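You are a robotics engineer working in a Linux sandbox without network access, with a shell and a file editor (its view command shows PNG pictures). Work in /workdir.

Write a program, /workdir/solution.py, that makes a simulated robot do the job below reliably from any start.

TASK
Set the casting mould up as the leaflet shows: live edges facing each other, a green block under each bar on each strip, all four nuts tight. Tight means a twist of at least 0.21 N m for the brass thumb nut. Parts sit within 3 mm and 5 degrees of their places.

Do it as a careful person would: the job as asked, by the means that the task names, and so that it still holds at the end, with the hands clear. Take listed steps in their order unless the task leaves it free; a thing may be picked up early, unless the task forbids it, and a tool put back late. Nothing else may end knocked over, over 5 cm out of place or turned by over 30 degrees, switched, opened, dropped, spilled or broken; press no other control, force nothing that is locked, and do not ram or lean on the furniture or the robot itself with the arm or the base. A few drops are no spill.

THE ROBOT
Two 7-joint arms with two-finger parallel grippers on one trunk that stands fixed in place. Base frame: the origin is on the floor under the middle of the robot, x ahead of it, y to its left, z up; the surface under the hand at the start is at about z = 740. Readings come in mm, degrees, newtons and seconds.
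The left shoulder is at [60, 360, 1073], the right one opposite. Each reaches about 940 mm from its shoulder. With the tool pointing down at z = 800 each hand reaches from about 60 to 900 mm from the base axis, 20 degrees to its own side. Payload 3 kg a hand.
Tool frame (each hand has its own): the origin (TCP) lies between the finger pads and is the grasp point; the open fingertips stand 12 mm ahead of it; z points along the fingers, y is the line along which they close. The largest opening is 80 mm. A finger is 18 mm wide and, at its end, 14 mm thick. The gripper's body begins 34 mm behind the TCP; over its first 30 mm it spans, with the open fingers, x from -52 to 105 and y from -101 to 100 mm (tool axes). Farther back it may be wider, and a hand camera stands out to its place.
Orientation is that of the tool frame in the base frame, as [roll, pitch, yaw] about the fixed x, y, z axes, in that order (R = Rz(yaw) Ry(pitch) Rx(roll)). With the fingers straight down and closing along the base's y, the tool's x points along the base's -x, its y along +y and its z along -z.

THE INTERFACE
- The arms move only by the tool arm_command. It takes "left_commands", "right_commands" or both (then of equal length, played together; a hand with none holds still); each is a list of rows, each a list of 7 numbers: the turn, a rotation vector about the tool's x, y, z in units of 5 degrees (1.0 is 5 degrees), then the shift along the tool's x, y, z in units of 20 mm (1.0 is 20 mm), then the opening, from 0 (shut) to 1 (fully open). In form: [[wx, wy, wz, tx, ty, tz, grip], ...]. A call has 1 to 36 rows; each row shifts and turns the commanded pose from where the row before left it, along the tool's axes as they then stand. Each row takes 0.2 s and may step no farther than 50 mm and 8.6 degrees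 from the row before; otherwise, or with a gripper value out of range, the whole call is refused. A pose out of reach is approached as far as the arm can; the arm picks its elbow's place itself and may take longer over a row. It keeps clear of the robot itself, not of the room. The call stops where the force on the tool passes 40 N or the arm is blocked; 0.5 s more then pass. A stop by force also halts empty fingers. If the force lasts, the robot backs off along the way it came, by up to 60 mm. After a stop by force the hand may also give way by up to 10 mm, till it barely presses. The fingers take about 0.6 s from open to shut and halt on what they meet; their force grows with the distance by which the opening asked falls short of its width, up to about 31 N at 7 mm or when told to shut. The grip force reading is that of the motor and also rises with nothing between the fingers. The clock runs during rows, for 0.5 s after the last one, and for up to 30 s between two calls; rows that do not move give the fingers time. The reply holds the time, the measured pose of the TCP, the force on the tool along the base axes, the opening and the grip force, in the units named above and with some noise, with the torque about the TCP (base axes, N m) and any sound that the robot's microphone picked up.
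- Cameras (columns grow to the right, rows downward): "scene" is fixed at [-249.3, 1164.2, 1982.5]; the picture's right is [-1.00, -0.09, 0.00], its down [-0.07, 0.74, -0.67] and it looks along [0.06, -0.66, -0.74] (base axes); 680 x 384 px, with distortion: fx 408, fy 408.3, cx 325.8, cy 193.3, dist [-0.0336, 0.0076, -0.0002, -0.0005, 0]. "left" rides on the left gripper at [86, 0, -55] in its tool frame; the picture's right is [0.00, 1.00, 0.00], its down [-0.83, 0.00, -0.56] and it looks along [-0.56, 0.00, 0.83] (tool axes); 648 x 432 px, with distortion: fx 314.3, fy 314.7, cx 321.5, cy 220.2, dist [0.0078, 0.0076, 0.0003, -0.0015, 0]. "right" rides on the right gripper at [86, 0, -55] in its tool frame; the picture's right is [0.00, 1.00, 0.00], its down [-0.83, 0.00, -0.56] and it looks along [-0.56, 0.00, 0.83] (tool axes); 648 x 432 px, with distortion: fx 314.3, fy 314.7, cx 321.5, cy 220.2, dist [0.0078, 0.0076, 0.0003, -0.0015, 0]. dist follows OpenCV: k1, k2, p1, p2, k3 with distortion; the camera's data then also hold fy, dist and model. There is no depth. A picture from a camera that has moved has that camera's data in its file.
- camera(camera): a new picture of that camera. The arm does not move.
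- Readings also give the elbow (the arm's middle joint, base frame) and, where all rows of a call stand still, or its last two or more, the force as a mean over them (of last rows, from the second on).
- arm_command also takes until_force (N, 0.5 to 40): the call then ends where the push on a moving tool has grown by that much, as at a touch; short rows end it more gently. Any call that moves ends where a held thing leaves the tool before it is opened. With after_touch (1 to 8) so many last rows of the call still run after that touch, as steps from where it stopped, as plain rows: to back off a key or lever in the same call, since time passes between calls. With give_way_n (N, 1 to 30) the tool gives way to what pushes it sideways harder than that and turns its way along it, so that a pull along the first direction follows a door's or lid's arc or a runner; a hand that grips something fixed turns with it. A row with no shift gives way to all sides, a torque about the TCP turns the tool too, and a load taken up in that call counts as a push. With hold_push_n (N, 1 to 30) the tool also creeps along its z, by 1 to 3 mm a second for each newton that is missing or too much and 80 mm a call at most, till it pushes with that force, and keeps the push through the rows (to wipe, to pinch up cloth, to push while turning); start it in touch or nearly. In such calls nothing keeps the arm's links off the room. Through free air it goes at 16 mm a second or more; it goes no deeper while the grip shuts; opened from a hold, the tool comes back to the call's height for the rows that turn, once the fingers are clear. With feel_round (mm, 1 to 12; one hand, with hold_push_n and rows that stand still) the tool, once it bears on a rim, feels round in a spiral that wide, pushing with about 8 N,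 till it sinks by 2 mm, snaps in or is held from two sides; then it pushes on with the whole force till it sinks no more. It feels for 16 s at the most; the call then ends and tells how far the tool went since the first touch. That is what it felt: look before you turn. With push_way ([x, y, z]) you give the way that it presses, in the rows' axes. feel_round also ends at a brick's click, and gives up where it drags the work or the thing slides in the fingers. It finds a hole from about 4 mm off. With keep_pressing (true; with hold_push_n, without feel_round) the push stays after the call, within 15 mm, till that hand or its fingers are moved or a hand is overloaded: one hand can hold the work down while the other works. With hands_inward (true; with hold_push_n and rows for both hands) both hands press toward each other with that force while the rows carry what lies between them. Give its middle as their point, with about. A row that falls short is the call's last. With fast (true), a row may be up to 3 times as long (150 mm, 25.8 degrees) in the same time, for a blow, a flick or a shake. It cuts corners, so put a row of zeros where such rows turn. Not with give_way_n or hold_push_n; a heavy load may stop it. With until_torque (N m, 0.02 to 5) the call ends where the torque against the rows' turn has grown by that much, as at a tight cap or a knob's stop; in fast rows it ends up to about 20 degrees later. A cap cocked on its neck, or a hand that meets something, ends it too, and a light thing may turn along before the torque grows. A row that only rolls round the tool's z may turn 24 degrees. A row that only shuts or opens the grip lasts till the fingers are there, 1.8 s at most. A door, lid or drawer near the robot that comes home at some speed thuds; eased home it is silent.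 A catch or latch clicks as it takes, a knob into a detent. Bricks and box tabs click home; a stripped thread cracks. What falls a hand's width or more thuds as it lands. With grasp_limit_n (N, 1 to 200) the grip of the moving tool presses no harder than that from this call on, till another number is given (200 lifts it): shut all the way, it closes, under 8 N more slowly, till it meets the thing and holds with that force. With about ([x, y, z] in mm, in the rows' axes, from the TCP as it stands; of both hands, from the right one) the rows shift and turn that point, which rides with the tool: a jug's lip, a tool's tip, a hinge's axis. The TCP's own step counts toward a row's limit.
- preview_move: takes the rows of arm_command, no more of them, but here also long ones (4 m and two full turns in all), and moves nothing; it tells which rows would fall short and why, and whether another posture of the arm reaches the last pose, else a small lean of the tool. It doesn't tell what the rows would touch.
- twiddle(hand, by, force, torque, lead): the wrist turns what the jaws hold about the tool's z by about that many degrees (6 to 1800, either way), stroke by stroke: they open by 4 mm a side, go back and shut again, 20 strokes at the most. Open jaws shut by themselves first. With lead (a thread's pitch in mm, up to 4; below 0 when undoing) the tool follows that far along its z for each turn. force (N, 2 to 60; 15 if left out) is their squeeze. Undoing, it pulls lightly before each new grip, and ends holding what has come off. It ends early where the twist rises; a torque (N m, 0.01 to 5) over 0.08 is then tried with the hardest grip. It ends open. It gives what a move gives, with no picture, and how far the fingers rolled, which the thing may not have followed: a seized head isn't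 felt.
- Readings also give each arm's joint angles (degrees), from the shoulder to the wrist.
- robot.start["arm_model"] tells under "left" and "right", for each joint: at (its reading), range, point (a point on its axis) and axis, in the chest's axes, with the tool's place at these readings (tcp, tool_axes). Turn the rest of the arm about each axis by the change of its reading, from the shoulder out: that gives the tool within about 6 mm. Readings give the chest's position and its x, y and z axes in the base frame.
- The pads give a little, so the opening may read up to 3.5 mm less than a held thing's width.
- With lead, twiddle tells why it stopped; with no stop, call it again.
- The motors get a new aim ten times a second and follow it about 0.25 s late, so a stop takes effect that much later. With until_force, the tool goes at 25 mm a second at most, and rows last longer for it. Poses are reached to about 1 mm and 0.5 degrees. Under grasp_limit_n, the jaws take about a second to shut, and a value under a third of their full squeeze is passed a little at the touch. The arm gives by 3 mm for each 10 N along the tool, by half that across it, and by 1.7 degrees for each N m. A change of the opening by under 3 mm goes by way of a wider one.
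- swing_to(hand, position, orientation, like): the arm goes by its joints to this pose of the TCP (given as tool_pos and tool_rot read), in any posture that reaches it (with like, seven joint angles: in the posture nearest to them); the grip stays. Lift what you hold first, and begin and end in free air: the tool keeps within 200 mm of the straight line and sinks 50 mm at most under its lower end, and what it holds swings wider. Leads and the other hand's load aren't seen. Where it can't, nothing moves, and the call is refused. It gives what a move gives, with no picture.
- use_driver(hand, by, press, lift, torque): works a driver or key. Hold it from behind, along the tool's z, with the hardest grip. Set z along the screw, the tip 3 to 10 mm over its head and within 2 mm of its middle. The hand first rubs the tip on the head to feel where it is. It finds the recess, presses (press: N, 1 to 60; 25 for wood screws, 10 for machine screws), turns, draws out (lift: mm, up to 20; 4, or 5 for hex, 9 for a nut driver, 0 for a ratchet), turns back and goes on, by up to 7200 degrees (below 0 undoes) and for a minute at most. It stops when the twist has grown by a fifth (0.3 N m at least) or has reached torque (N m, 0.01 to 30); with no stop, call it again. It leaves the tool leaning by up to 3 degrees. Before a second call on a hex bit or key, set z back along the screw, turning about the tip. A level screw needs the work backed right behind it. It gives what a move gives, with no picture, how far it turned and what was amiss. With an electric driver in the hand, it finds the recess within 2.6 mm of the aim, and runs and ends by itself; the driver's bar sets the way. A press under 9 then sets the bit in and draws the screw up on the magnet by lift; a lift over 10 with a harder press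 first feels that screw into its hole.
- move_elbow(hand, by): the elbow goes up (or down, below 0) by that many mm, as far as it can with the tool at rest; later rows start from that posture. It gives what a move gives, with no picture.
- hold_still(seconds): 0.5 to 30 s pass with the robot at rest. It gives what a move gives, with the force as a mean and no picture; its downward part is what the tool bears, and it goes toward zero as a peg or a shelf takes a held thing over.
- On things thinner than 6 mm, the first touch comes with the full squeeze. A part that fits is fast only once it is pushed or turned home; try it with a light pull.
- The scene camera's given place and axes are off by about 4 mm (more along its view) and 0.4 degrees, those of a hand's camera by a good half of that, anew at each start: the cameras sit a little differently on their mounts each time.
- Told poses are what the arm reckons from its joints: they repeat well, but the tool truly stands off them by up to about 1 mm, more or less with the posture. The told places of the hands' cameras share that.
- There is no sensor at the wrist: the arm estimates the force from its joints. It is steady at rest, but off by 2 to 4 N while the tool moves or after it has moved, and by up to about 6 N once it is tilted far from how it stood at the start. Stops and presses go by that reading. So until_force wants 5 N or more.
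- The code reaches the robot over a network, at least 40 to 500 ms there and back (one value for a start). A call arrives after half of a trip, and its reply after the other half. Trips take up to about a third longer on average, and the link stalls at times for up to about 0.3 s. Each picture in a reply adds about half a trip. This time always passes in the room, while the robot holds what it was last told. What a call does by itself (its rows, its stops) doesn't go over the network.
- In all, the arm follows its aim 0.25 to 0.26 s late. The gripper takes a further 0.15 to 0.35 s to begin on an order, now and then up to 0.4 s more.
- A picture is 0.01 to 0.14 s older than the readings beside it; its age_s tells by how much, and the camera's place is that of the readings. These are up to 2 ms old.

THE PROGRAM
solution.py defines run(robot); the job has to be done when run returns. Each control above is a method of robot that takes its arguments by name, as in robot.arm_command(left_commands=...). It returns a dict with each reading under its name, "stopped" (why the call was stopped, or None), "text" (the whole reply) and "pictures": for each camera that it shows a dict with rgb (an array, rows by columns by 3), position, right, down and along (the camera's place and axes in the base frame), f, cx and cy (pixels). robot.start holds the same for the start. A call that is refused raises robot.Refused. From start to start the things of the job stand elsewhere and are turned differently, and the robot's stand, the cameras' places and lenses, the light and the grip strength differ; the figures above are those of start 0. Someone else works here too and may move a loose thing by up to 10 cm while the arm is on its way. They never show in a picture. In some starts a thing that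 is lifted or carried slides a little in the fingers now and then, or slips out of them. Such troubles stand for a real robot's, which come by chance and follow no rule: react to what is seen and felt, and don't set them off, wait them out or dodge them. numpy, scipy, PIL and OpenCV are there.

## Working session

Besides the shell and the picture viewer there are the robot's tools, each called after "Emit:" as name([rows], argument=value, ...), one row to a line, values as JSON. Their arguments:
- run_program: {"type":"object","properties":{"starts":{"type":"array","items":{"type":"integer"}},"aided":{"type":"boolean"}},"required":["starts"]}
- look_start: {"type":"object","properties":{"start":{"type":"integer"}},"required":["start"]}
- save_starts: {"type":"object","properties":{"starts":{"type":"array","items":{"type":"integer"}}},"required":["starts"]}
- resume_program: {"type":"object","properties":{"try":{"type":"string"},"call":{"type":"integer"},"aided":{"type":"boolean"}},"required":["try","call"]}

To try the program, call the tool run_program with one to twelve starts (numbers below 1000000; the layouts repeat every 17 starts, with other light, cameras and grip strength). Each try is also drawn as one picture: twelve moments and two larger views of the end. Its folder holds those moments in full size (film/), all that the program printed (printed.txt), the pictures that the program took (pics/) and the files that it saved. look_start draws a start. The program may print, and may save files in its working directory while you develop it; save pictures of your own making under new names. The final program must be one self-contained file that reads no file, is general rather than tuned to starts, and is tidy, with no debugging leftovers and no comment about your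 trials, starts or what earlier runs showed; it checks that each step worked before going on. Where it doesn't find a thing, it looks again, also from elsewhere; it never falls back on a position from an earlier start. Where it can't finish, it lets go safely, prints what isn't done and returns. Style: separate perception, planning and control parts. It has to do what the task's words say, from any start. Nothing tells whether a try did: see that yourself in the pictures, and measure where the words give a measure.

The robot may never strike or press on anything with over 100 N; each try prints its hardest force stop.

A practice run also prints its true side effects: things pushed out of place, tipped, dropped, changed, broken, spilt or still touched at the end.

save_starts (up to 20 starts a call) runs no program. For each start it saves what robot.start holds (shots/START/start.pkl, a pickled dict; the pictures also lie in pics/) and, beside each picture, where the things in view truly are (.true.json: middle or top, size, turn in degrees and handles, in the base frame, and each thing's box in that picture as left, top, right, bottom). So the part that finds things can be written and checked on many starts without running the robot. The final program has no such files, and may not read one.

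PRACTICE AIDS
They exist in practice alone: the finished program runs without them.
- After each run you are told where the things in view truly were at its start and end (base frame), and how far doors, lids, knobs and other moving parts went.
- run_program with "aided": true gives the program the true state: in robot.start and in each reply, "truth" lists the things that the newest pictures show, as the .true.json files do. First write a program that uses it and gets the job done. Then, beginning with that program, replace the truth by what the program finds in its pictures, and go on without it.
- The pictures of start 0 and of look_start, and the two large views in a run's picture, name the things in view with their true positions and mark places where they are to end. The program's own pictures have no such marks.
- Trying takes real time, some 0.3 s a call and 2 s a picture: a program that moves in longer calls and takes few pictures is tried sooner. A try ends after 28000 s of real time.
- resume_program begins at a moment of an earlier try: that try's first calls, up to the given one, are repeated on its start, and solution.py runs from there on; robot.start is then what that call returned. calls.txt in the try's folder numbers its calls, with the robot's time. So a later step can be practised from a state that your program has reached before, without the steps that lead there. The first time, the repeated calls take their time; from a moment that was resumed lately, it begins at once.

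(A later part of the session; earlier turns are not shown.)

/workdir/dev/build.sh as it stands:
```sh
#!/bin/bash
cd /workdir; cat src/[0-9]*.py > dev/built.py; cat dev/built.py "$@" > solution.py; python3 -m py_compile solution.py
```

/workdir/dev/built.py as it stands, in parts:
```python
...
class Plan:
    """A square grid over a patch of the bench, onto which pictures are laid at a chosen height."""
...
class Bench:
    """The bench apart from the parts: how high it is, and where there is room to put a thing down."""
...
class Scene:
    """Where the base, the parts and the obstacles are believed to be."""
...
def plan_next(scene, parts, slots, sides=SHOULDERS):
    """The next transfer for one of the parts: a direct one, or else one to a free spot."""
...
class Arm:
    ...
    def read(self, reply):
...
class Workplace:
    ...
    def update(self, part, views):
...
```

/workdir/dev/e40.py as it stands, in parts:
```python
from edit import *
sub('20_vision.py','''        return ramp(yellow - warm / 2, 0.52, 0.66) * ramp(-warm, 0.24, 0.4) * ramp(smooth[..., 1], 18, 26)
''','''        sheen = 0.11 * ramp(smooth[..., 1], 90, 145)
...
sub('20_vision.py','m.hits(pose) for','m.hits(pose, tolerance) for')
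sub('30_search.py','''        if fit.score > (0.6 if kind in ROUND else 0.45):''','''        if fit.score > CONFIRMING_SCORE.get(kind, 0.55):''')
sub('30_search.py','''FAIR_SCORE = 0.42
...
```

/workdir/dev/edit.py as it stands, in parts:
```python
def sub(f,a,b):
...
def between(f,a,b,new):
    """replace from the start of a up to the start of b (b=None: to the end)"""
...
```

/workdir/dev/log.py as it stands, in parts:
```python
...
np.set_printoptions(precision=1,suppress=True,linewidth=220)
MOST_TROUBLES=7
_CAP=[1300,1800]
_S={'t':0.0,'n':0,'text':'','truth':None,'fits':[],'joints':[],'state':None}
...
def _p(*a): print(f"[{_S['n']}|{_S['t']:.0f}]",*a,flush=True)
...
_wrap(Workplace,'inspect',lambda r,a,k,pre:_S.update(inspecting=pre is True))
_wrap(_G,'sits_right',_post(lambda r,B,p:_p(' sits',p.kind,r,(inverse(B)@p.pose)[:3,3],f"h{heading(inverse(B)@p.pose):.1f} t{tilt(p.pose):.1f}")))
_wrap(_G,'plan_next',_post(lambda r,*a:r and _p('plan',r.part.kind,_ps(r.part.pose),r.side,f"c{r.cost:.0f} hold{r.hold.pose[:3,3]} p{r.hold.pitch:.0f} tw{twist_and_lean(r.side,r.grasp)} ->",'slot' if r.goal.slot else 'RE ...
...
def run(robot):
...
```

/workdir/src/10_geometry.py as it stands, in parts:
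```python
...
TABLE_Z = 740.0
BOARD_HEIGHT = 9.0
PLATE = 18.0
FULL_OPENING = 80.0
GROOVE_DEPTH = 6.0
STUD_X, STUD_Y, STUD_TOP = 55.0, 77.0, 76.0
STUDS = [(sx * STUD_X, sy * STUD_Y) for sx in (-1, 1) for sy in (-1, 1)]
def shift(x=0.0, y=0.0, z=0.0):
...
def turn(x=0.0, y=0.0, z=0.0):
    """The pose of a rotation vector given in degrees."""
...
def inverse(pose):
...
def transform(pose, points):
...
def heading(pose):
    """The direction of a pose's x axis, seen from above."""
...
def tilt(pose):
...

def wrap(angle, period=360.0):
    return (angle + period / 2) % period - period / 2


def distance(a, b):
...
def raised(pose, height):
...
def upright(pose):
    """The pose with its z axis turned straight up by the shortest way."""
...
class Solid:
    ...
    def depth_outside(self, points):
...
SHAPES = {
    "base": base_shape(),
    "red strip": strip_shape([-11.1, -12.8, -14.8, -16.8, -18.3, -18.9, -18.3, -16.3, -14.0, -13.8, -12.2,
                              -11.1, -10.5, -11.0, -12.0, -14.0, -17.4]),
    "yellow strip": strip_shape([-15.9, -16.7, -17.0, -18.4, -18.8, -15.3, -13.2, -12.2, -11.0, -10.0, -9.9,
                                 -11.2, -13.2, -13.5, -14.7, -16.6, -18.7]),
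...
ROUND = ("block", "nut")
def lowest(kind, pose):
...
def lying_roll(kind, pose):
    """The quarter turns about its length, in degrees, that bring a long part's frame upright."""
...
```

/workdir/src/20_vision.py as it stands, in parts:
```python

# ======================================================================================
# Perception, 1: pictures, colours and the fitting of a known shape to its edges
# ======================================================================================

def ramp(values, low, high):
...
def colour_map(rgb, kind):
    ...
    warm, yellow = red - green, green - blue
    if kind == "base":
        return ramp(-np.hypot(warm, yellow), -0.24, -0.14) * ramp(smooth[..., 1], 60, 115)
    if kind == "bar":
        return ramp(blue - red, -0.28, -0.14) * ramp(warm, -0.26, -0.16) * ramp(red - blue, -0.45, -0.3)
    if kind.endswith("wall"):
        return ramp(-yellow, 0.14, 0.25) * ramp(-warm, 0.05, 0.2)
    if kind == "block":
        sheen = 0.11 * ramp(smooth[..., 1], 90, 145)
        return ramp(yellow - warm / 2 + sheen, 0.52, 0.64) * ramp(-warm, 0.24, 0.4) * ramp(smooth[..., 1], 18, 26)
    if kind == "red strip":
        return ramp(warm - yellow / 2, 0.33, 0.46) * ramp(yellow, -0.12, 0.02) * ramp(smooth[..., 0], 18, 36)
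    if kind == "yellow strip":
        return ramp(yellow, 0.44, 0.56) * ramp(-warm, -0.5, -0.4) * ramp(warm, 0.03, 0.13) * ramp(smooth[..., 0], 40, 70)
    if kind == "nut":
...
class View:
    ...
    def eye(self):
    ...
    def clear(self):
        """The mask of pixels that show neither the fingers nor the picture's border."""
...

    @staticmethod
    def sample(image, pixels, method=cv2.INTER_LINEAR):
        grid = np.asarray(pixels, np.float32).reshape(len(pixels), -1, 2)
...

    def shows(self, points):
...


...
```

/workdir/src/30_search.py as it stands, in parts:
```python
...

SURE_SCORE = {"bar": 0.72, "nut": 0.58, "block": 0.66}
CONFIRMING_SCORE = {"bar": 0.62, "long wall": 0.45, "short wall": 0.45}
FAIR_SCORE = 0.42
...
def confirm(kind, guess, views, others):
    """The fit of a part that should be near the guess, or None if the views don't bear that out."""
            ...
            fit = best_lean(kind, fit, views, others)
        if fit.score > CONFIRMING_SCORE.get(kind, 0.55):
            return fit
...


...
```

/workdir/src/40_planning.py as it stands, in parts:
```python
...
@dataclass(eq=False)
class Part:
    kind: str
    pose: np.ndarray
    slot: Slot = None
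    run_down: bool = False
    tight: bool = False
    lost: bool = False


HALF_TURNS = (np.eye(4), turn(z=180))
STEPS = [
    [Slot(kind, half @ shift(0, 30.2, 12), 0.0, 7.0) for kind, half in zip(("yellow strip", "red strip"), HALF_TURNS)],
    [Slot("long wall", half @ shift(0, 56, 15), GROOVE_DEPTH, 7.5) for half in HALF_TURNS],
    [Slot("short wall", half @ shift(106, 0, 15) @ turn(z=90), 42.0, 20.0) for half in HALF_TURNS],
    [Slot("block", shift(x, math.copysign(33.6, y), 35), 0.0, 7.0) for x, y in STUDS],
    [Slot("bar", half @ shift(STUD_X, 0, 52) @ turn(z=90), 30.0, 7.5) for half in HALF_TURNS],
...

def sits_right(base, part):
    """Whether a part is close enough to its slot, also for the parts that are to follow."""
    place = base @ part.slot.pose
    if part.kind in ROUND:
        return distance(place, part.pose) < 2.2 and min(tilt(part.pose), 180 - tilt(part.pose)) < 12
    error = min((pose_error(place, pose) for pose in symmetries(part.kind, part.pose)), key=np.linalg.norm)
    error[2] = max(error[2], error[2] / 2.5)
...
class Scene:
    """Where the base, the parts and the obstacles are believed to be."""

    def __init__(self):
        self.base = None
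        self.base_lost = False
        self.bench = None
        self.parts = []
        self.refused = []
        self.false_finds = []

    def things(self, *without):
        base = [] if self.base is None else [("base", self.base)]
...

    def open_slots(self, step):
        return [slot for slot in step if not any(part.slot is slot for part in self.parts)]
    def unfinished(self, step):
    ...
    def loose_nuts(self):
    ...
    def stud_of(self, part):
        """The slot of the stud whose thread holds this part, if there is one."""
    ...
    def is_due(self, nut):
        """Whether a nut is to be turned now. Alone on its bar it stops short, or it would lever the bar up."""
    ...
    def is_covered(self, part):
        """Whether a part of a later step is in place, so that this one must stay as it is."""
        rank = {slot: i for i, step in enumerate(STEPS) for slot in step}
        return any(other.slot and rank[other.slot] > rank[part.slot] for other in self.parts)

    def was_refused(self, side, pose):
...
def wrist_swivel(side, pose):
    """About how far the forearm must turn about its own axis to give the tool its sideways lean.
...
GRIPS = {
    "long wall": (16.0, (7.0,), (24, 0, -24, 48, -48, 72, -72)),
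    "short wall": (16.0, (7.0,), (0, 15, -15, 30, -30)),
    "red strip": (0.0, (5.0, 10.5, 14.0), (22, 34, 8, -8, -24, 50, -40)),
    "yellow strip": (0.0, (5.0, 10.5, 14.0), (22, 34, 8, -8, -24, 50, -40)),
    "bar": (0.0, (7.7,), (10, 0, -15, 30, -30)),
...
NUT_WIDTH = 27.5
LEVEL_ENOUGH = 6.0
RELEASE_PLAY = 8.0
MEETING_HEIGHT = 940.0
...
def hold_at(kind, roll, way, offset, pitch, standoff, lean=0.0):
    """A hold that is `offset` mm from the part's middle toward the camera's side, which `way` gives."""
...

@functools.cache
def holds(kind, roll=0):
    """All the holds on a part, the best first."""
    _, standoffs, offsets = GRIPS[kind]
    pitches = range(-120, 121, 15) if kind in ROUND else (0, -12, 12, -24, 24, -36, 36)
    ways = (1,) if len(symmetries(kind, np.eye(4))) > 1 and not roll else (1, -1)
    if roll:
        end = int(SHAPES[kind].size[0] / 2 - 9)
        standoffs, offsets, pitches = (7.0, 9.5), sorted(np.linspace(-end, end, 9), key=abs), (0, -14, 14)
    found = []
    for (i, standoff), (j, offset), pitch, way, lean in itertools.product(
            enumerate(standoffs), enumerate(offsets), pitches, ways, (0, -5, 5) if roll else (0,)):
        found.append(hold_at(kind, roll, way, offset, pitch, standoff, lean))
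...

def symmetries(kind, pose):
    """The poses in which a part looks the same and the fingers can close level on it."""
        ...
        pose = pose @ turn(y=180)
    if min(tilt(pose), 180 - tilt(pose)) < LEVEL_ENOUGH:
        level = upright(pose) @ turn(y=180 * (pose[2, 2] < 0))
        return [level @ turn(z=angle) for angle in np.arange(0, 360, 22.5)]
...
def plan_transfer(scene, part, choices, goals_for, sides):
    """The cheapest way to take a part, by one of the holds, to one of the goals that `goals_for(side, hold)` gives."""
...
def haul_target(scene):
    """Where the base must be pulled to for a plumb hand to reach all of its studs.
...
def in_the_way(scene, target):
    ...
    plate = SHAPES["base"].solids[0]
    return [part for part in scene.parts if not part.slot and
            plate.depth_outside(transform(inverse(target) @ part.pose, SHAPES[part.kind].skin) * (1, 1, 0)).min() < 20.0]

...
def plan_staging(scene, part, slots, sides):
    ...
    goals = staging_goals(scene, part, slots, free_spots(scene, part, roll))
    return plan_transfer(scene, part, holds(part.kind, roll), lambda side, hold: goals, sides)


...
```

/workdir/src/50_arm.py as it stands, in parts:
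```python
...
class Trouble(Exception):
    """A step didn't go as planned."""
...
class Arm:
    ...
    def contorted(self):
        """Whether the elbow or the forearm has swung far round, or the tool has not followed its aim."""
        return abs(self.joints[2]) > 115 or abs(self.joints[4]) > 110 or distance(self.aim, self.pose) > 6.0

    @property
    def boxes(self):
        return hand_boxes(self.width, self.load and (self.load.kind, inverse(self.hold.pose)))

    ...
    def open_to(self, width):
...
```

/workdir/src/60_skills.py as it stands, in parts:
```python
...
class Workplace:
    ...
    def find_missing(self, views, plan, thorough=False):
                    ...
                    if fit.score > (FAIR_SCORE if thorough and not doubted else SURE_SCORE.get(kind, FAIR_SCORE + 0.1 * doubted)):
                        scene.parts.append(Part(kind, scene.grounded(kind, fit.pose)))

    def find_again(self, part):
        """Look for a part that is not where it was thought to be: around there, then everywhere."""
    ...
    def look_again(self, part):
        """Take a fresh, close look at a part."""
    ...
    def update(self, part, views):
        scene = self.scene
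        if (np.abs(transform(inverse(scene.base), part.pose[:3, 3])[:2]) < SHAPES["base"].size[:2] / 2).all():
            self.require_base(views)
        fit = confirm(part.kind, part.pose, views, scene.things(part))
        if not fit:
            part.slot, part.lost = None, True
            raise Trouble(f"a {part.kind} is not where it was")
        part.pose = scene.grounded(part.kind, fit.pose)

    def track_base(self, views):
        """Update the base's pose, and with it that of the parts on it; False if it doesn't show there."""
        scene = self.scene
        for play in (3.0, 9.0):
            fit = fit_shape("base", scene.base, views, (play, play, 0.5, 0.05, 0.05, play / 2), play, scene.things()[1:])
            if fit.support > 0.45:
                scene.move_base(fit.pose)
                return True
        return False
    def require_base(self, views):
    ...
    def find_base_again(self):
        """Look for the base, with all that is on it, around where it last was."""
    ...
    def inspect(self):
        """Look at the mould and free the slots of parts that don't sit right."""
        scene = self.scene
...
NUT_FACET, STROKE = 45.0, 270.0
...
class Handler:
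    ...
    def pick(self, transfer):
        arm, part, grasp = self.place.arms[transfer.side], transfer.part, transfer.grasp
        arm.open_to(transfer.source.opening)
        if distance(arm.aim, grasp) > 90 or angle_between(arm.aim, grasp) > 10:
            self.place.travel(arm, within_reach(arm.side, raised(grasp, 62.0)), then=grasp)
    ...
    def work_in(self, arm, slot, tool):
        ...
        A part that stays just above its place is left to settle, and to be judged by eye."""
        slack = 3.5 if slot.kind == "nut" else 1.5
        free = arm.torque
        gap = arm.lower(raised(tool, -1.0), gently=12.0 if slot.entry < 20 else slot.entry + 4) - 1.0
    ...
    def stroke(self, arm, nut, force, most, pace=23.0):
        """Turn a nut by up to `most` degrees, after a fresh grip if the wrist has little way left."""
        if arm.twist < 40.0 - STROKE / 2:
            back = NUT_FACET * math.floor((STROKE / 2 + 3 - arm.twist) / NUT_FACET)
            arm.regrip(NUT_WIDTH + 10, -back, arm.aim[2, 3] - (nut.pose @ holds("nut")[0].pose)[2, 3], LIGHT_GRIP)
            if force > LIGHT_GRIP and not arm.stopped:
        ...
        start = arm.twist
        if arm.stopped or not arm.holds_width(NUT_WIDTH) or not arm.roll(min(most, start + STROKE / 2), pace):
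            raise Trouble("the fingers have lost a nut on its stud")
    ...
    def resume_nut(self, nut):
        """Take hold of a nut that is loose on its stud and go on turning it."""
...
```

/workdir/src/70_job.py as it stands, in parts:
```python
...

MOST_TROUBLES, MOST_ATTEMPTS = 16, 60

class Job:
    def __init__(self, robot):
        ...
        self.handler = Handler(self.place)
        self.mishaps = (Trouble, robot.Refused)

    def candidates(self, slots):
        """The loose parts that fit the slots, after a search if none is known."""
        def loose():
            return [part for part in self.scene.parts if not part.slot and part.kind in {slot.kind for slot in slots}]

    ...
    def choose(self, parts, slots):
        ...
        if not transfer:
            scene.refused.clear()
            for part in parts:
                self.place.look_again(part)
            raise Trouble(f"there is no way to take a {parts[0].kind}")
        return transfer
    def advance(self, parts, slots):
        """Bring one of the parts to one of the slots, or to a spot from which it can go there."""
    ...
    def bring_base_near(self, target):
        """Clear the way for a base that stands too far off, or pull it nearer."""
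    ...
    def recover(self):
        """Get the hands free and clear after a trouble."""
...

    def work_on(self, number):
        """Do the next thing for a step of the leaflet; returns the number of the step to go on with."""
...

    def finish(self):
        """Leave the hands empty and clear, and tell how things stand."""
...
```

```bash
cd /workdir/dev && cat > e41.py <<'EOF'
from edit import *
sub('20_vision.py','ramp(smooth[..., 1], 90, 145)','ramp(smooth[..., 1], 80, 135)')
sub('30_search.py','CONFIRMING_SCORE = {"bar": 0.62, "long wall": 0.45, "short wall": 0.45}','CONFIRMING_SCORE = {"long wall": 0.45, "short wall": 0.45, "block": 0.55, "nut": 0.55}')
sub('30_search.py','CONFIRMING_SCORE.get(kind, 0.55)','CONFIRMING_SCORE.get(kind, 0.62)')
P='40_planning.py'
sub(P,'''class Part:
    kind: str
''','''class Part:
    """A part is `vouched` for once a fresh search has found it just where a close look had failed to."""
    kind: str
''')
sub(P,'''    lost: bool = False
''','''    lost: bool = False
    vouched: bool = False
''')
sub(P,'''def sits_right(base, part):
    """Whether a part is close enough to its slot, also for the parts that are to follow."""
    place = base @ part.slot.pose
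''','''def sits_right(base, part, slot):
    """Whether a part is close enough to a slot, also for the parts that are to follow."""
    place = base @ slot.pose
''')
sub(P,'''    """Where the base, the parts and the obstacles are believed to be."""
''','''    """Where the base, the parts and the obstacles are believed to be.
    The mould is `shaken` from a mishap near it until it has been inspected."""
''')
sub(P,'''        self.base_lost = False
        self.bench = None
''','''        self.base_lost = False
        self.shaken = False
        self.bench = None
''')
sub(P,'''        self.false_finds = []
''','''        self.false_finds = []
        self.misfits = []
''')
between(P,'''    @staticmethod
    def grounded''','''    def open_slots''','''    def is_over_base(self, pose, margin=0.0):
        return bool((np.abs((inverse(self.base) @ pose)[:2, 3]) < SHAPES["base"].size[:2] / 2 + margin).all())

    def grounded(self, kind, pose):
        """The pose moved onto the table or a board where it is fitted just beside or below that level.
        A round part that lies flat takes the base's heading, along which the gaps of the mould run."""
        if abs(lying_roll(kind, pose)) == 180 and not kind.endswith("strip"):
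            pose = pose @ turn(y=180)
        if kind in ROUND and is_level(pose):
            middle = shift(*pose[:3, 3])
            pose = middle @ turn(z=heading(self.base) - heading(pose)) @ inverse(middle) @ pose
        bottom, roll = lowest(kind, pose), turn(x=lying_roll(kind, pose))
        for level in () if self.is_over_base(pose) else (TABLE_Z, TABLE_Z + BOARD_HEIGHT):
            if abs(bottom - level) < 4.0 or bottom < level == TABLE_Z:
                if kind not in ROUND and tilt(pose @ roll) < 3.0 and abs(pose[2, 0]) * SHAPES[kind].size[0] < 3.0:
                    pose = upright(pose @ roll) @ inverse(roll)
                return raised(pose, level - lowest(kind, pose))
        return pose

    def loose_parts(self):
        return [part for part in self.parts if not part.slot]

    def neighbour_of(self, parts):
        """The loose part that comes nearest to one of the parts, if it may keep the fingers from it."""
        def gap(other):
            return min((SHAPES[part.kind].solids[0].depth_outside(
                transform(inverse(part.pose) @ other.pose, SHAPES[other.kind].skin)).min()
                for part in parts if part is not other), default=math.inf)

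        return min((other for other in self.loose_parts() if gap(other) < 30.0), key=gap, default=None)

    def claim_slots(self, steps):
        """Count in the parts that have come to be in a slot of these steps, or on a stud."""
        for part in self.loose_parts():
            slots = [slot for step in steps for slot in self.open_slots(step) if slot.kind == part.kind != "nut"]
            part.slot = next((slot for slot in slots if sits_right(self.base, part, slot)), None)
            if self.stud_of(part) in self.open_slots(STEPS[-1]):
                part.slot = self.stud_of(part)

''')
sub(P,'''        """Whether a part of a later step is in place, so that this one must stay as it is."""
        rank = {slot: i for i, step in enumerate(STEPS) for slot in step}
        return any(other.slot and rank[other.slot] > rank[part.slot] for other in self.parts)
''','''        """Whether a part of a later step is in place on this one's side, so that it must stay as it is."""
        rank = {slot: i for i, step in enumerate(STEPS) for slot in step}
        return any(other.slot and rank[other.slot] > rank[part.slot]
                   and other.slot.pose[:2, 3] @ part.slot.pose[:2, 3] > -1.0 for other in self.parts)
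''')
sub(P,'''        return distance(place, part.pose) < 2.2 and min(tilt(part.pose), 180 - tilt(part.pose)) < 12
''','''        return distance(place, part.pose) < 2.2 and is_level(part.pose, 12.0)
''')
sub(P,'''    if min(tilt(pose), 180 - tilt(pose)) < LEVEL_ENOUGH:
''','''    if is_level(pose):
''')
sub(P,'''LEVEL_ENOUGH = 6.0
''','')
sub('10_geometry.py','''FULL_OPENING = 80.0
''','''FULL_OPENING = 80.0
LEVEL_ENOUGH = 6.0
''')
sub('10_geometry.py','''def wrap(angle''','''def is_level(pose, within=LEVEL_ENOUGH):
    return min(tilt(pose), 180 - tilt(pose)) < within


def wrap(angle''')
sub(P,'''    return [part for part in scene.parts if not part.slot and
            plate.depth_outside''','''    return [part for part in scene.loose_parts() if
            plate.depth_outside''')
sub(P,'''def symmetries(kind, pose):''','''@functools.cache
def tip_holds(kind):
    """Holds far out on a long part, the last resort where something stands along its side."""
    ways = (1,) if len(symmetries(kind, np.eye(4))) > 1 else (1, -1)
    found = []
    for inset, end, way, pitch in itertools.product((28, 15, 5), (1, -1), ways, (0, -14, 14)):
        found.append(hold_at(kind, 0, way, end * (SHAPES[kind].size[0] / 2 - inset), pitch, GRIPS[kind][1][0]))
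        found[-1].cost += 50.0 - inset
    return found


def symmetries(kind, pose):''')
sub(P,'''    return plan_transfer(scene, part, holds(part.kind, roll), lambda side, hold: goals, sides)
''','''    choices = holds(part.kind, roll) + ([] if roll or part.kind in ROUND else tip_holds(part.kind))
    return plan_transfer(scene, part, choices, lambda side, hold: goals, sides)
''')

A='50_arm.py'
sub(A,'''        """Whether the elbow or the forearm has swung far round, or the tool has not followed its aim."""
        return abs(self.joints[2]) > 115 or abs(self.joints[4]) > 110 or distance(self.aim, self.pose) > 6.0
''','''        """Whether the elbow or the forearm has swung far round, or the tool has not followed its aim.
        With an empty hand, an elbow that has merely strayed to one side counts too."""
        strayed = abs(self.wound - self.twist) > 34 + 0.8 * wrist_swivel(self.side, self.aim) or abs(self.joints[0]) > 120
        return ((np.abs(self.joints[[0, 2, 4]]) > (145, 120, 110)).any() or distance(self.aim, self.pose) > 6.0
                or strayed and not self.load)
''')

S='60_skills.py'
sub(S,'''scene.parts.append(Part(kind, scene.grounded(kind, fit.pose)))''','''scene.parts.append(Part(kind, scene.grounded(kind, fit.pose), vouched=doubted))''')
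sub(S,'''        if (np.abs(transform(inverse(scene.base), part.pose[:3, 3])[:2]) < SHAPES["base"].size[:2] / 2).all():
            self.require_base(views)
        fit = confirm(part.kind, part.pose, views, scene.things(part))
        if not fit:
            part.slot, part.lost = None, True
            raise Trouble(f"a {part.kind} is not where it was")
        part.pose = scene.grounded(part.kind, fit.pose)
''','''        if scene.is_over_base(part.pose):
            self.require_base(views)
        if fit := confirm(part.kind, part.pose, views, scene.things(part)):
            part.pose = scene.grounded(part.kind, fit.pose)
        elif not part.vouched:
            part.slot, part.lost = None, True
            raise Trouble(f"a {part.kind} is not where it was")
''')
between(S,'''        self.require_base(views)
        for part in [part for part in scene.parts if part.slot and part.kind != "nut"]:''','''

# ======================================================================================
# Control, 3''','''        self.require_base(views)
        misfits = []
        for part in [part for part in scene.parts if part.slot and part.kind != "nut"]:
            if fit := confirm(part.kind, part.pose, views, scene.things(part)):
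                part.pose = fit.pose
            if not scene.is_covered(part):
                if not fit:
                    self.look_again(part)
                if not sits_right(scene.base, part, part.slot):
                    print(f"a {part.kind} doesn't sit right")
                    misfits.append(part.slot)
                    part.slot = None
        scene.shaken = any(slot in scene.misfits for slot in misfits)
        scene.misfits += misfits
''')
sub(S,'''        """Look at the mould and free the slots of parts that don't sit right."""''','''        """Look at the mould and free the slots of parts that don't sit right. Where that happens
        for a second time, what lies under the part is in doubt too."""''')
sub(S,'''        arm.open_to(transfer.source.opening)
''','''        part.vouched = False
        arm.open_to(transfer.source.opening)
''')
sub(S,'''        slack = 3.5 if slot.kind == "nut" else 1.5
''','''        slack = 1.5 if slot.kind == "long wall" else 3.5
''')
sub(S,'''        if arm.twist < 40.0 - STROKE / 2:
            back = NUT_FACET * math.floor((STROKE / 2 + 3 - arm.twist) / NUT_FACET)
''','''        if arm.wound < 40.0 - STROKE / 2:
            back = NUT_FACET * math.floor((STROKE / 2 + 12 - arm.wound) / NUT_FACET)
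''')
sub(S,'''min(most, start + STROKE / 2)''','''min(most, arm.wound + STROKE / 2)''')

J='70_job.py'
sub(J,'MOST_TROUBLES, MOST_ATTEMPTS = 16, 60','MOST_TRIES_IN_VAIN = 16')
sub(J,'''        self.mishaps = (Trouble, robot.Refused)
''','''        self.mishaps = (Trouble, robot.Refused)
        self.hemmed_in = []
''')
sub(J,'''[part for part in self.scene.parts if not part.slot and part.kind in''','''[part for part in self.scene.loose_parts() if part.kind in''')
sub(J,'''            scene.refused.clear()
            for part in parts:
''','''            scene.refused.clear()
            self.hemmed_in = parts if slots else []
            for part in parts:
''')
between(J,'''    def work_on(self, number):''','''    def finish(self):''','''    def obstacle(self):
        """A loose part that must go to a free spot first: it lies on a shaken mould, or hems another one in."""
        scene, hemmed_in, self.hemmed_in = self.scene, self.hemmed_in, []
        on_mould = [part for part in scene.loose_parts() if scene.shaken and scene.is_over_base(part.pose)]
        return scene.neighbour_of(hemmed_in) or max(on_mould, key=lambda part: part.pose[2, 3], default=None)

    def work_on(self, number):
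        """Do the next thing for a step of the leaflet; returns the number of the step to go on with."""
        scene = self.scene
        if scene.base_lost:
            self.place.find_base_again()
        for part in [part for part in scene.parts if part.lost]:
            self.place.find_again(part)
        scene.claim_slots(STEPS[:number + 1])
        slots, due = scene.open_slots(STEPS[number]), [nut for nut in scene.loose_nuts() if scene.is_due(nut)]
        if obstacle := self.obstacle():
            self.advance([obstacle], [])
        elif scene.shaken or not (slots or due):
            self.place.inspect()
            return next((i for i, step in enumerate(STEPS) if scene.unfinished(step)), len(STEPS))
        elif due:
            self.handler.resume_nut(due[0])
        elif (target := haul_target(scene)) is not None:
            self.bring_base_near(target)
        else:
            self.advance(self.candidates(slots), slots)
        return number

    def assemble(self):
        """Work through the steps for as long as that leads somewhere."""
        scene, number, least_left, in_vain = self.scene, 0, math.inf, 0
        while number < len(STEPS) and in_vain < MOST_TRIES_IN_VAIN:
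            try:
                number = self.work_on(number)
            except self.mishaps as trouble:
                print(trouble)
                scene.shaken |= any(arm.load and scene.is_over_base(arm.pose, 60.0) for arm in self.place.arms.values())
                with contextlib.suppress(*self.mishaps):
                    self.recover()
            left = sum(len(scene.open_slots(step)) + len(scene.unfinished(step)) for step in STEPS)
            least_left, in_vain = min(least_left, left), 0 if left < least_left else in_vain + 1

''')
L='/workdir/dev/log.py'
sub(L,'MOST_TROUBLES=7\n_CAP=[1300,1800]','MOST_TRIES_IN_VAIN=11\n_CAP=[1400,2100]')
sub(L,'lambda r,B,p:_p(\' sits\'','lambda r,B,p,sl:(p.slot or r) and _p(\' sits\'')
EOF
python3 e41.py && ./build.sh dev/log.py && grep -n 'grounded' *.py | grep -v built | grep -v '^e[0-9]' ; cat mock.py | head -80
```

```text
t22.py:15:            P=Scene.grounded(k,f.pose)
tplan.py:9:        p.pose=sc.grounded(p.kind,p.pose)
"""smoke test: runs solution.py on a kinematic stand-in with perfect perception. usage: mock.py LAYOUT"""
import sys,os,importlib.util,time
from tplan import scene_of
import numpy as np
from scipy.spatial.transform import Rotation as R
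src=open('/workdir/solution.py').read(); os.makedirs('/tmp/mock',exist_ok=True); os.chdir('/tmp/mock')
cut=src.find('# ---- development logging'); cut=len(src) if cut<0 else cut
import types; M=types.ModuleType('sol'); sys.modules['sol']=M; G=M.__dict__
exec(compile(src[:cut],'solution.py','exec'),G)
S=scene_of(int(sys.argv[1]))
class Bot:
    class Refused(Exception): pass
    def __init__(s):
        s.P={'left':M.shift(602,310,1104)@M.DOWN,'right':M.shift(593,-175,1011)@M.DOWN}; s.w={h:80. for h in s.P}; s.tw={h:M.twist_and_lean(h,s.P[h])[0] for h in s.P}; s.t=0; s.n=0; s.start=s.rep()
    def rep(s):
        o={'t':s.t,'text':'every row is in reach','stopped':None}
        for h,P in s.P.items():
            o.update({h+'_tool_pos':P[:3,3].tolist(),h+'_tool_rot':R.from_matrix(P[:3,:3]).as_euler('xyz',degrees=True).tolist(),h+'_force':[0,0,0],h+'_torque':[0,0,0],h+'_width':s.w[h],h+'_joint angles':[0]*6+[s.tw[h]*(1 if h=='left' else -1)-45]})
        return o
    def arm_command(s,left_commands=None,right_commands=None,**k):
        s.n+=1
        for h,rows in (('left',left_commands),('right',right_commands)):
            if not rows: continue
            assert 1<=len(rows)<=36
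            for r in rows:
                r=np.array(r); a=np.linalg.norm(r[:3])*5
                assert np.linalg.norm(r[3:6])*20<=50 and (a<=8.6 or a<=24 and not r[:2].any() and not r[3:6].any()) and 0<=r[6]<=1,r
                s.P[h]=s.P[h]@M.shift(*r[3:6]*20)@M.turn(*r[:3]*5); s.tw[h]=M.twist_and_lean(h,s.P[h],s.tw[h])[0]; s.t+=.2
                s.w[h]=r[6]*80 if r[6] else 26.5+s.n%2*1.5
        s.t+=.7; return s.rep()
    def preview_move(s,**k): return s.rep()
    def hold_still(s,**k): return s.rep()
    def camera(s,**k): return s.rep()
def explore(self):
    sc=self.scene; sc.base=S.base; sc.bench=M.Bench.__new__(M.Bench); vars(sc.bench).update(vars(S.bench)); sc.bench.plan=M.Plan(*M.BENCH_AREA,4.0)
    sc.parts=[M.Part(p.kind,p.pose) for p in S.parts]
def find_again(self,part):
    part.lost=False; P=M.shift(*part.pose[:2,3],760)@M.turn(z=M.heading(part.pose))@M.turn(x=0 if part.kind in M.ROUND else 180 if 'strip' in part.kind else 90)
    part.pose=M.raised(P,749-M.lowest(part.kind,P))
class V:
    def __init__(s,arm): s.tool=s.told=arm.pose; s.opening=arm.width; s.mount=arm.mount
M.Workplace.find_base_again=lambda s:setattr(s.scene,'base_lost',False); M.Workplace.explore=explore; M.Workplace.find_again=find_again; M.Arm.look=lambda s:V(s); M.Arm.holds_width=lambda s,w:not G.get('_S',{}).pop('empty',0)
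G['fit_shape']=lambda k,g,*a,**kw:M.Fit(g,.9,50,score=.9); G['confirm']=G['fit_held']=G['fit_shape']
exec(compile('\n'*src[:cut].count('\n')+src[cut:],'solution.py','exec'),G)
b=Bot(); t=time.time(); G['run'](b); print('sim',round(b.t),'real',round(time.time()-t))
```

```bash
cd /workdir/dev && sed -i 's/MOST_TRIES_IN_VAIN=11/MOST_TRIES_IN_VAIN=14/' log.py && ./build.sh dev/log.py && cat > state.py <<'EOF'
from data import *
import pickle,zlib
SLOTS=[s for st in STEPS for s in st]
def scene_at(run,n=None):
    fs=sorted(glob.glob(f'/workdir/runs/{run}/state_*.bin')); f=fs[-1] if n is None else [f for f in fs if int(f[-8:-4])<=n][-1]
    st=pickle.loads(zlib.decompress(open(f,'rb').read())); sc=Scene(); sc.base=st['base']
    sc.bench=Bench.__new__(Bench); vars(sc.bench).update(st['bench']); sc.bench.plan=Plan((180,-660),(1100,860),st['bench']['plan'][0])
    sc.parts=[Part(k,P,None if i is None else SLOTS[i],tight=t,run_down=bool(r and r[0])) for k,P,i,t,*r in st['parts']]
    return sc
def show(t):
    return t and f"{t.part.kind} {t.part.pose[:3,3]} {t.side} c{t.cost:.0f} hold{t.hold.pose[:3,3]} p{t.hold.pitch:.0f} open {t.source.opening:.0f} -> {'slot' if t.goal.slot else 'RELAY' if t.goal.relay else 'STAGE'} {t.goal.pose[:3,3]}"
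EOF
cat > t27.py <<'EOF'
from state import *
import time
sc=scene_at('031_start23')
strips=[p for p in sc.parts if p.kind.endswith('strip')]
for p in strips: print(p.kind,p.pose[:3,3],heading(p.pose))
t=time.time(); print(show(plan_next(sc,strips,STEPS[0])),time.time()-t)
a,b=strips
for dx in (30,20,10,0):
  for dy in (44,50,54,58):
    a.pose=b.pose@shift(dx,dy)@turn(z=180); t=time.time()
    print(dx,dy,show(plan_next(sc,strips,STEPS[0])),round(time.time()-t), sc.neighbour_of(strips) and sc.neighbour_of(strips).kind)
EOF
python3 t27.py; python3 mock.py 4 | tail -5;
```

```text
yellow strip [ 513.58 -219.87  761.  ] -2.124188767080837
red strip [ 465.94 -165.43  761.  ] -5.378406057642812
red strip [ 465.94 -165.43  761.  ] right c39 hold[-70.     1.18   5.  ] p0 open 52 -> STAGE [ 476. -148.  761.] 32.091209411621094
30 44 red strip [ 465.94 -165.43  761.  ] right c54 hold[-83.     2.27   5.  ] p0 open 49 -> STAGE [ 468. -200.  761.] 29 yellow strip
30 50 red strip [ 465.94 -165.43  761.  ] right c54 hold[-83.     2.27   5.  ] p0 open 49 -> STAGE [ 468. -200.  761.] 26 yellow strip
30 54 red strip [ 465.94 -165.43  761.  ] right c54 hold[-83.     2.27   5.  ] p0 open 49 -> STAGE [ 468. -200.  761.] 26 yellow strip
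30 58 red strip [ 465.94 -165.43  761.  ] right c20 hold[-22.     0.18  14.  ] p0 open 44 -> slot [424.34  44.4  769.66] 2 yellow strip
20 44 red strip [ 465.94 -165.43  761.  ] right c64 hold[-93.    3.1   5. ] p0 open 48 -> STAGE [ 468. -200.  761.] 30 yellow strip
20 50 red strip [ 465.94 -165.43  761.  ] right c64 hold[-93.    3.1   5. ] p0 open 48 -> STAGE [ 468. -200.  761.] 27 yellow strip
20 54 red strip [ 465.94 -165.43  761.  ] right c64 hold[-93.    3.1   5. ] p0 open 48 -> STAGE [ 468. -200.  761.] 27 yellow strip
20 58 red strip [ 465.94 -165.43  761.  ] right c20 hold[-22.     0.18  14.  ] p0 open 44 -> slot [424.34  44.4  769.66] 2 yellow strip
10 44 None 29 yellow strip
10 50 None 27 yellow strip
10 54 None 25 yellow strip
10 58 red strip [ 465.94 -165.43  761.  ] right c20 hold[-22.     0.18  14.  ] p0 open 44 -> slot [424.34  44.4  769.66] 2 yellow strip
0 44 None 25 yellow strip
0 50 None 21 yellow strip
0 54 None 20 yellow strip
0 58 red strip [ 465.94 -165.43  761.  ] right c20 hold[-22.     0.18  14.  ] p0 open 44 -> slot [424.34  44.4  769.66] 2 yellow strip
[471|808]   roll 30 tw -6/-6 z 833.0 w 28.0 F [0. 0. 0.] Tz 0.00 
The mould is set up and all four nuts are tight.
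[479|823] END 13:05:34
                                                                                                                                                                                                                                                                                                                                                                                                                                                                                                                                                                                                                                                                                                                                                                                                                                                                                                                                                                                                                                                                                                                                                                                                                                                                                                                                                                                                                                                                                                                                                                                                                                                                                                                                                                                                                                                                                                                                                                            
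sim 823 real 13
```

```bash
cd /workdir/dev && cat tdet.py && time timeout 560 python3 tdet.py 1 3 5 7 9 16 2>&1 | cut -c1-200 | tail -60
```

```text
import sys,pickle,time
from data import *
cal=pickle.load(open('/workdir/dev/cal.pkl','rb'))
COUNT={'long wall':2,'short wall':2,'red strip':1,'yellow strip':1,'bar':2,'block':4,'nut':4}
def one(s):
    vs,m,T=survey(s); sv=vs[:8]; out=[]
    t=time.time()
    plan=Plan((180,-660),(1020,860),5.0)
    b=search('base',sv,plan,[],2,levels=(TABLE_Z,))
    tb=[P for k,P,_ in T if k=='base'][0]
    out.append(f'== {s} base '+' '.join(f'{distance(f.pose,tb):.1f}/{f.score:.2f}' for f in b)+f' t={time.time()-t:.1f}')
    for h in m: m[h].correction=cal[s][h]; m[h].calibrated=True
    known=[('base',b[0].pose)]
    plan=Plan((180,-660),(1020,860),3.0)
    for k,n in COUNT.items():
        t=time.time()
        fs=search(k,sv,plan,known,n+EXTRA)
        line=f'  {k:12s} t={time.time()-t:.1f} '
        for i,f in enumerate(fs):
            c=[(distance(f.pose,P),wrap(heading(f.pose)-heading(P),360 if k in('long wall','red strip','yellow strip') else 180),tl) for kk,P,tl in T if kk==k]
            d,a,tl=min(c) if c else (999,0,0)
            line+=('|| ' if i==n else '| ')+(f'{f.score:.2f} d{d:.1f} '+(f'a{a:.0f} ' if k not in ROUND else '') if d<30 else f'{f.score:.2f} @{f.pose[:3,3].round()} ')+(f't{tilt(f.pose):.0f}/{tl} ' if max(tl*(d<30),tilt(f.pose))>4 else '')
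        if len(fs)<n: line+=' MISSING'
        known+=[(k,f.pose) for f in fs[:n]]
        out.append(line)
    pickle.dump(known,open(f'/tmp/known{s}.pkl','wb'))
    return '\n'.join(out)
EXTRA=1
if __name__=='__main__':
    from multiprocessing import Pool
    ss=[int(a) for a in sys.argv[1:]] or sorted(SURV)
    with Pool(2) as p:
        for o in p.imap(one,ss): print(o,flush=True)
== 1 base 3.8/0.83 t=0.7
  long wall    t=2.7 | 0.80 d0.9 a0 | 0.62 d0.8 a0 
  short wall   t=1.4 | 0.88 d2.1 a0 | 0.81 d1.6 a0 
  red strip    t=2.2 | 0.94 d0.5 a-0 
  yellow strip t=2.2 | 0.80 d2.0 a0 t5/0 
  bar          t=4.8 | 0.97 d0.5 a-1 | 0.88 d1.2 a-0 || 0.59 @[750. 793. 751.] 
  block        t=2.9 | 0.92 d2.0 | 0.85 d1.5 | 0.84 d2.0 | 0.83 d0.9 t10/0 
  nut          t=1.3 | 0.96 d1.8 | 0.95 @[442. 371. 756.] | 0.91 d1.8 | 0.88 d1.5 
== 3 base 1.9/0.77 603.5/0.48 t=0.7
  long wall    t=2.6 | 0.58 d3.5 a-0 | 0.51 d3.7 a-0 
  short wall   t=1.6 | 0.84 d4.9 a-0 | 0.75 d3.7 a-0 
  red strip    t=2.7 | 0.92 d1.2 a0 
  yellow strip t=2.7 | 0.91 d1.1 a0 
  bar          t=4.9 | 0.98 d1.2 a0 | 0.97 d1.3 a0 || 0.69 @[ 837. -473.  758.] 
  block        t=2.1 | 0.96 d1.1 | 0.96 d2.3 | 0.95 d2.4 | 0.85 d2.5 
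  nut          t=2.1 | 0.92 @[502. 493. 746.] | 0.92 d2.2 | 0.92 d2.5 t54/54 | 0.90 d2.7 
== 5 base 4.6/0.66 554.3/0.42 t=0.7
  long wall    t=3.3 | 0.68 d0.7 a0 | 0.54 d0.6 a-0 
  short wall   t=1.8 | 0.86 d2.1 a-0 | 0.79 d0.5 a-0 t6/6 
  red strip    t=2.6 | 0.96 d0.8 a0 
  yellow strip t=2.6 | 0.95 d1.1 a0 
  bar          t=4.9 | 0.92 d0.9 a-0 | 0.87 d1.1 a-0 || 0.62 @[336. 783. 755.] 
  block        t=0.8 | 0.98 d1.0 | 0.97 d0.4 | 0.97 d0.8 | 0.93 d0.9 
  nut          t=1.1 | 0.96 d1.2 t5/0 | 0.94 d1.1 t4/0 | 0.93 d1.2 | 0.90 d0.9 t13/13 
== 7 base 3.6/0.85 682.8/0.43 t=0.8
  long wall    t=3.7 | 0.79 d1.3 a-0 | 0.70 d1.4 a0 
  short wall   t=1.6 | 0.91 d0.9 a0 | 0.65 d2.9 a0 
  red strip    t=2.3 | 0.84 d1.7 a-0 
  yellow strip t=2.7 | 0.87 d2.0 a0 
  bar          t=4.5 | 0.98 d2.5 a-0 | 0.92 d2.3 a-0 || 0.61 @[680. 789. 758.] 
  block        t=1.0 | 0.98 d1.8 | 0.96 d1.0 | 0.94 d1.2 | 0.92 d1.0 
  nut          t=1.9 | 0.96 d4.7 t12/0 | 0.93 d1.1 | 0.89 d1.4 | 0.89 d2.7 
== 9 base 2.8/0.52 749.7/0.37 t=0.7
  long wall    t=3.1 | 0.69 d0.4 a0 | 0.52 d0.5 a0 
  short wall   t=1.7 | 0.89 d1.2 a0 | 0.77 d1.1 a0 
  red strip    t=2.5 | 0.92 d1.8 a0 
  yellow strip t=2.9 | 0.95 d1.2 a0 
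  bar          t=5.6 | 0.86 d1.7 a0 | 0.83 d1.6 a0 || 0.59 @[334. 252. 750.] 
  block        t=0.9 | 0.97 d4.2 | 0.96 d1.2 | 0.92 d1.8 | 0.91 d0.7 
  nut          t=1.1 | 0.95 @[728. 538. 748.] t4/0 | 0.93 d7.7 | 0.89 d1.5 | 0.89 d1.7 t13/14 
== 16 base 7.1/0.79 t=0.7
  long wall    t=3.0 | 0.53 d0.8 a-0 | 0.52 d1.0 a-0 
  short wall   t=1.4 | 0.63 d0.7 a-0 | 0.49 d0.5 a-0 
  red strip    t=2.4 | 0.89 d1.7 a0 
  yellow strip t=2.7 | 0.90 d1.6 a0 
  bar          t=4.9 | 0.93 d2.0 a0 | 0.87 d1.8 a0 || 0.55 @[679. 792. 755.] 
  block        t=0.9 | 0.95 d1.4 | 0.94 d2.2 | 0.91 d1.8 | 0.91 d1.7 
  nut          t=3.0 | 0.93 d1.4 | 0.88 d1.6 | 0.86 d2.7 | 0.85 d2.7 
real	0m58.144s
user	1m41.384s
sys	0m10.427s
```

```bash
cd /workdir && sed -i 's/SURE_SCORE = {"bar": 0.72/SURE_SCORE = {"bar": 0.76/' src/30_search.py && dev/build.sh dev/log.py
```

```text
(no output)
```

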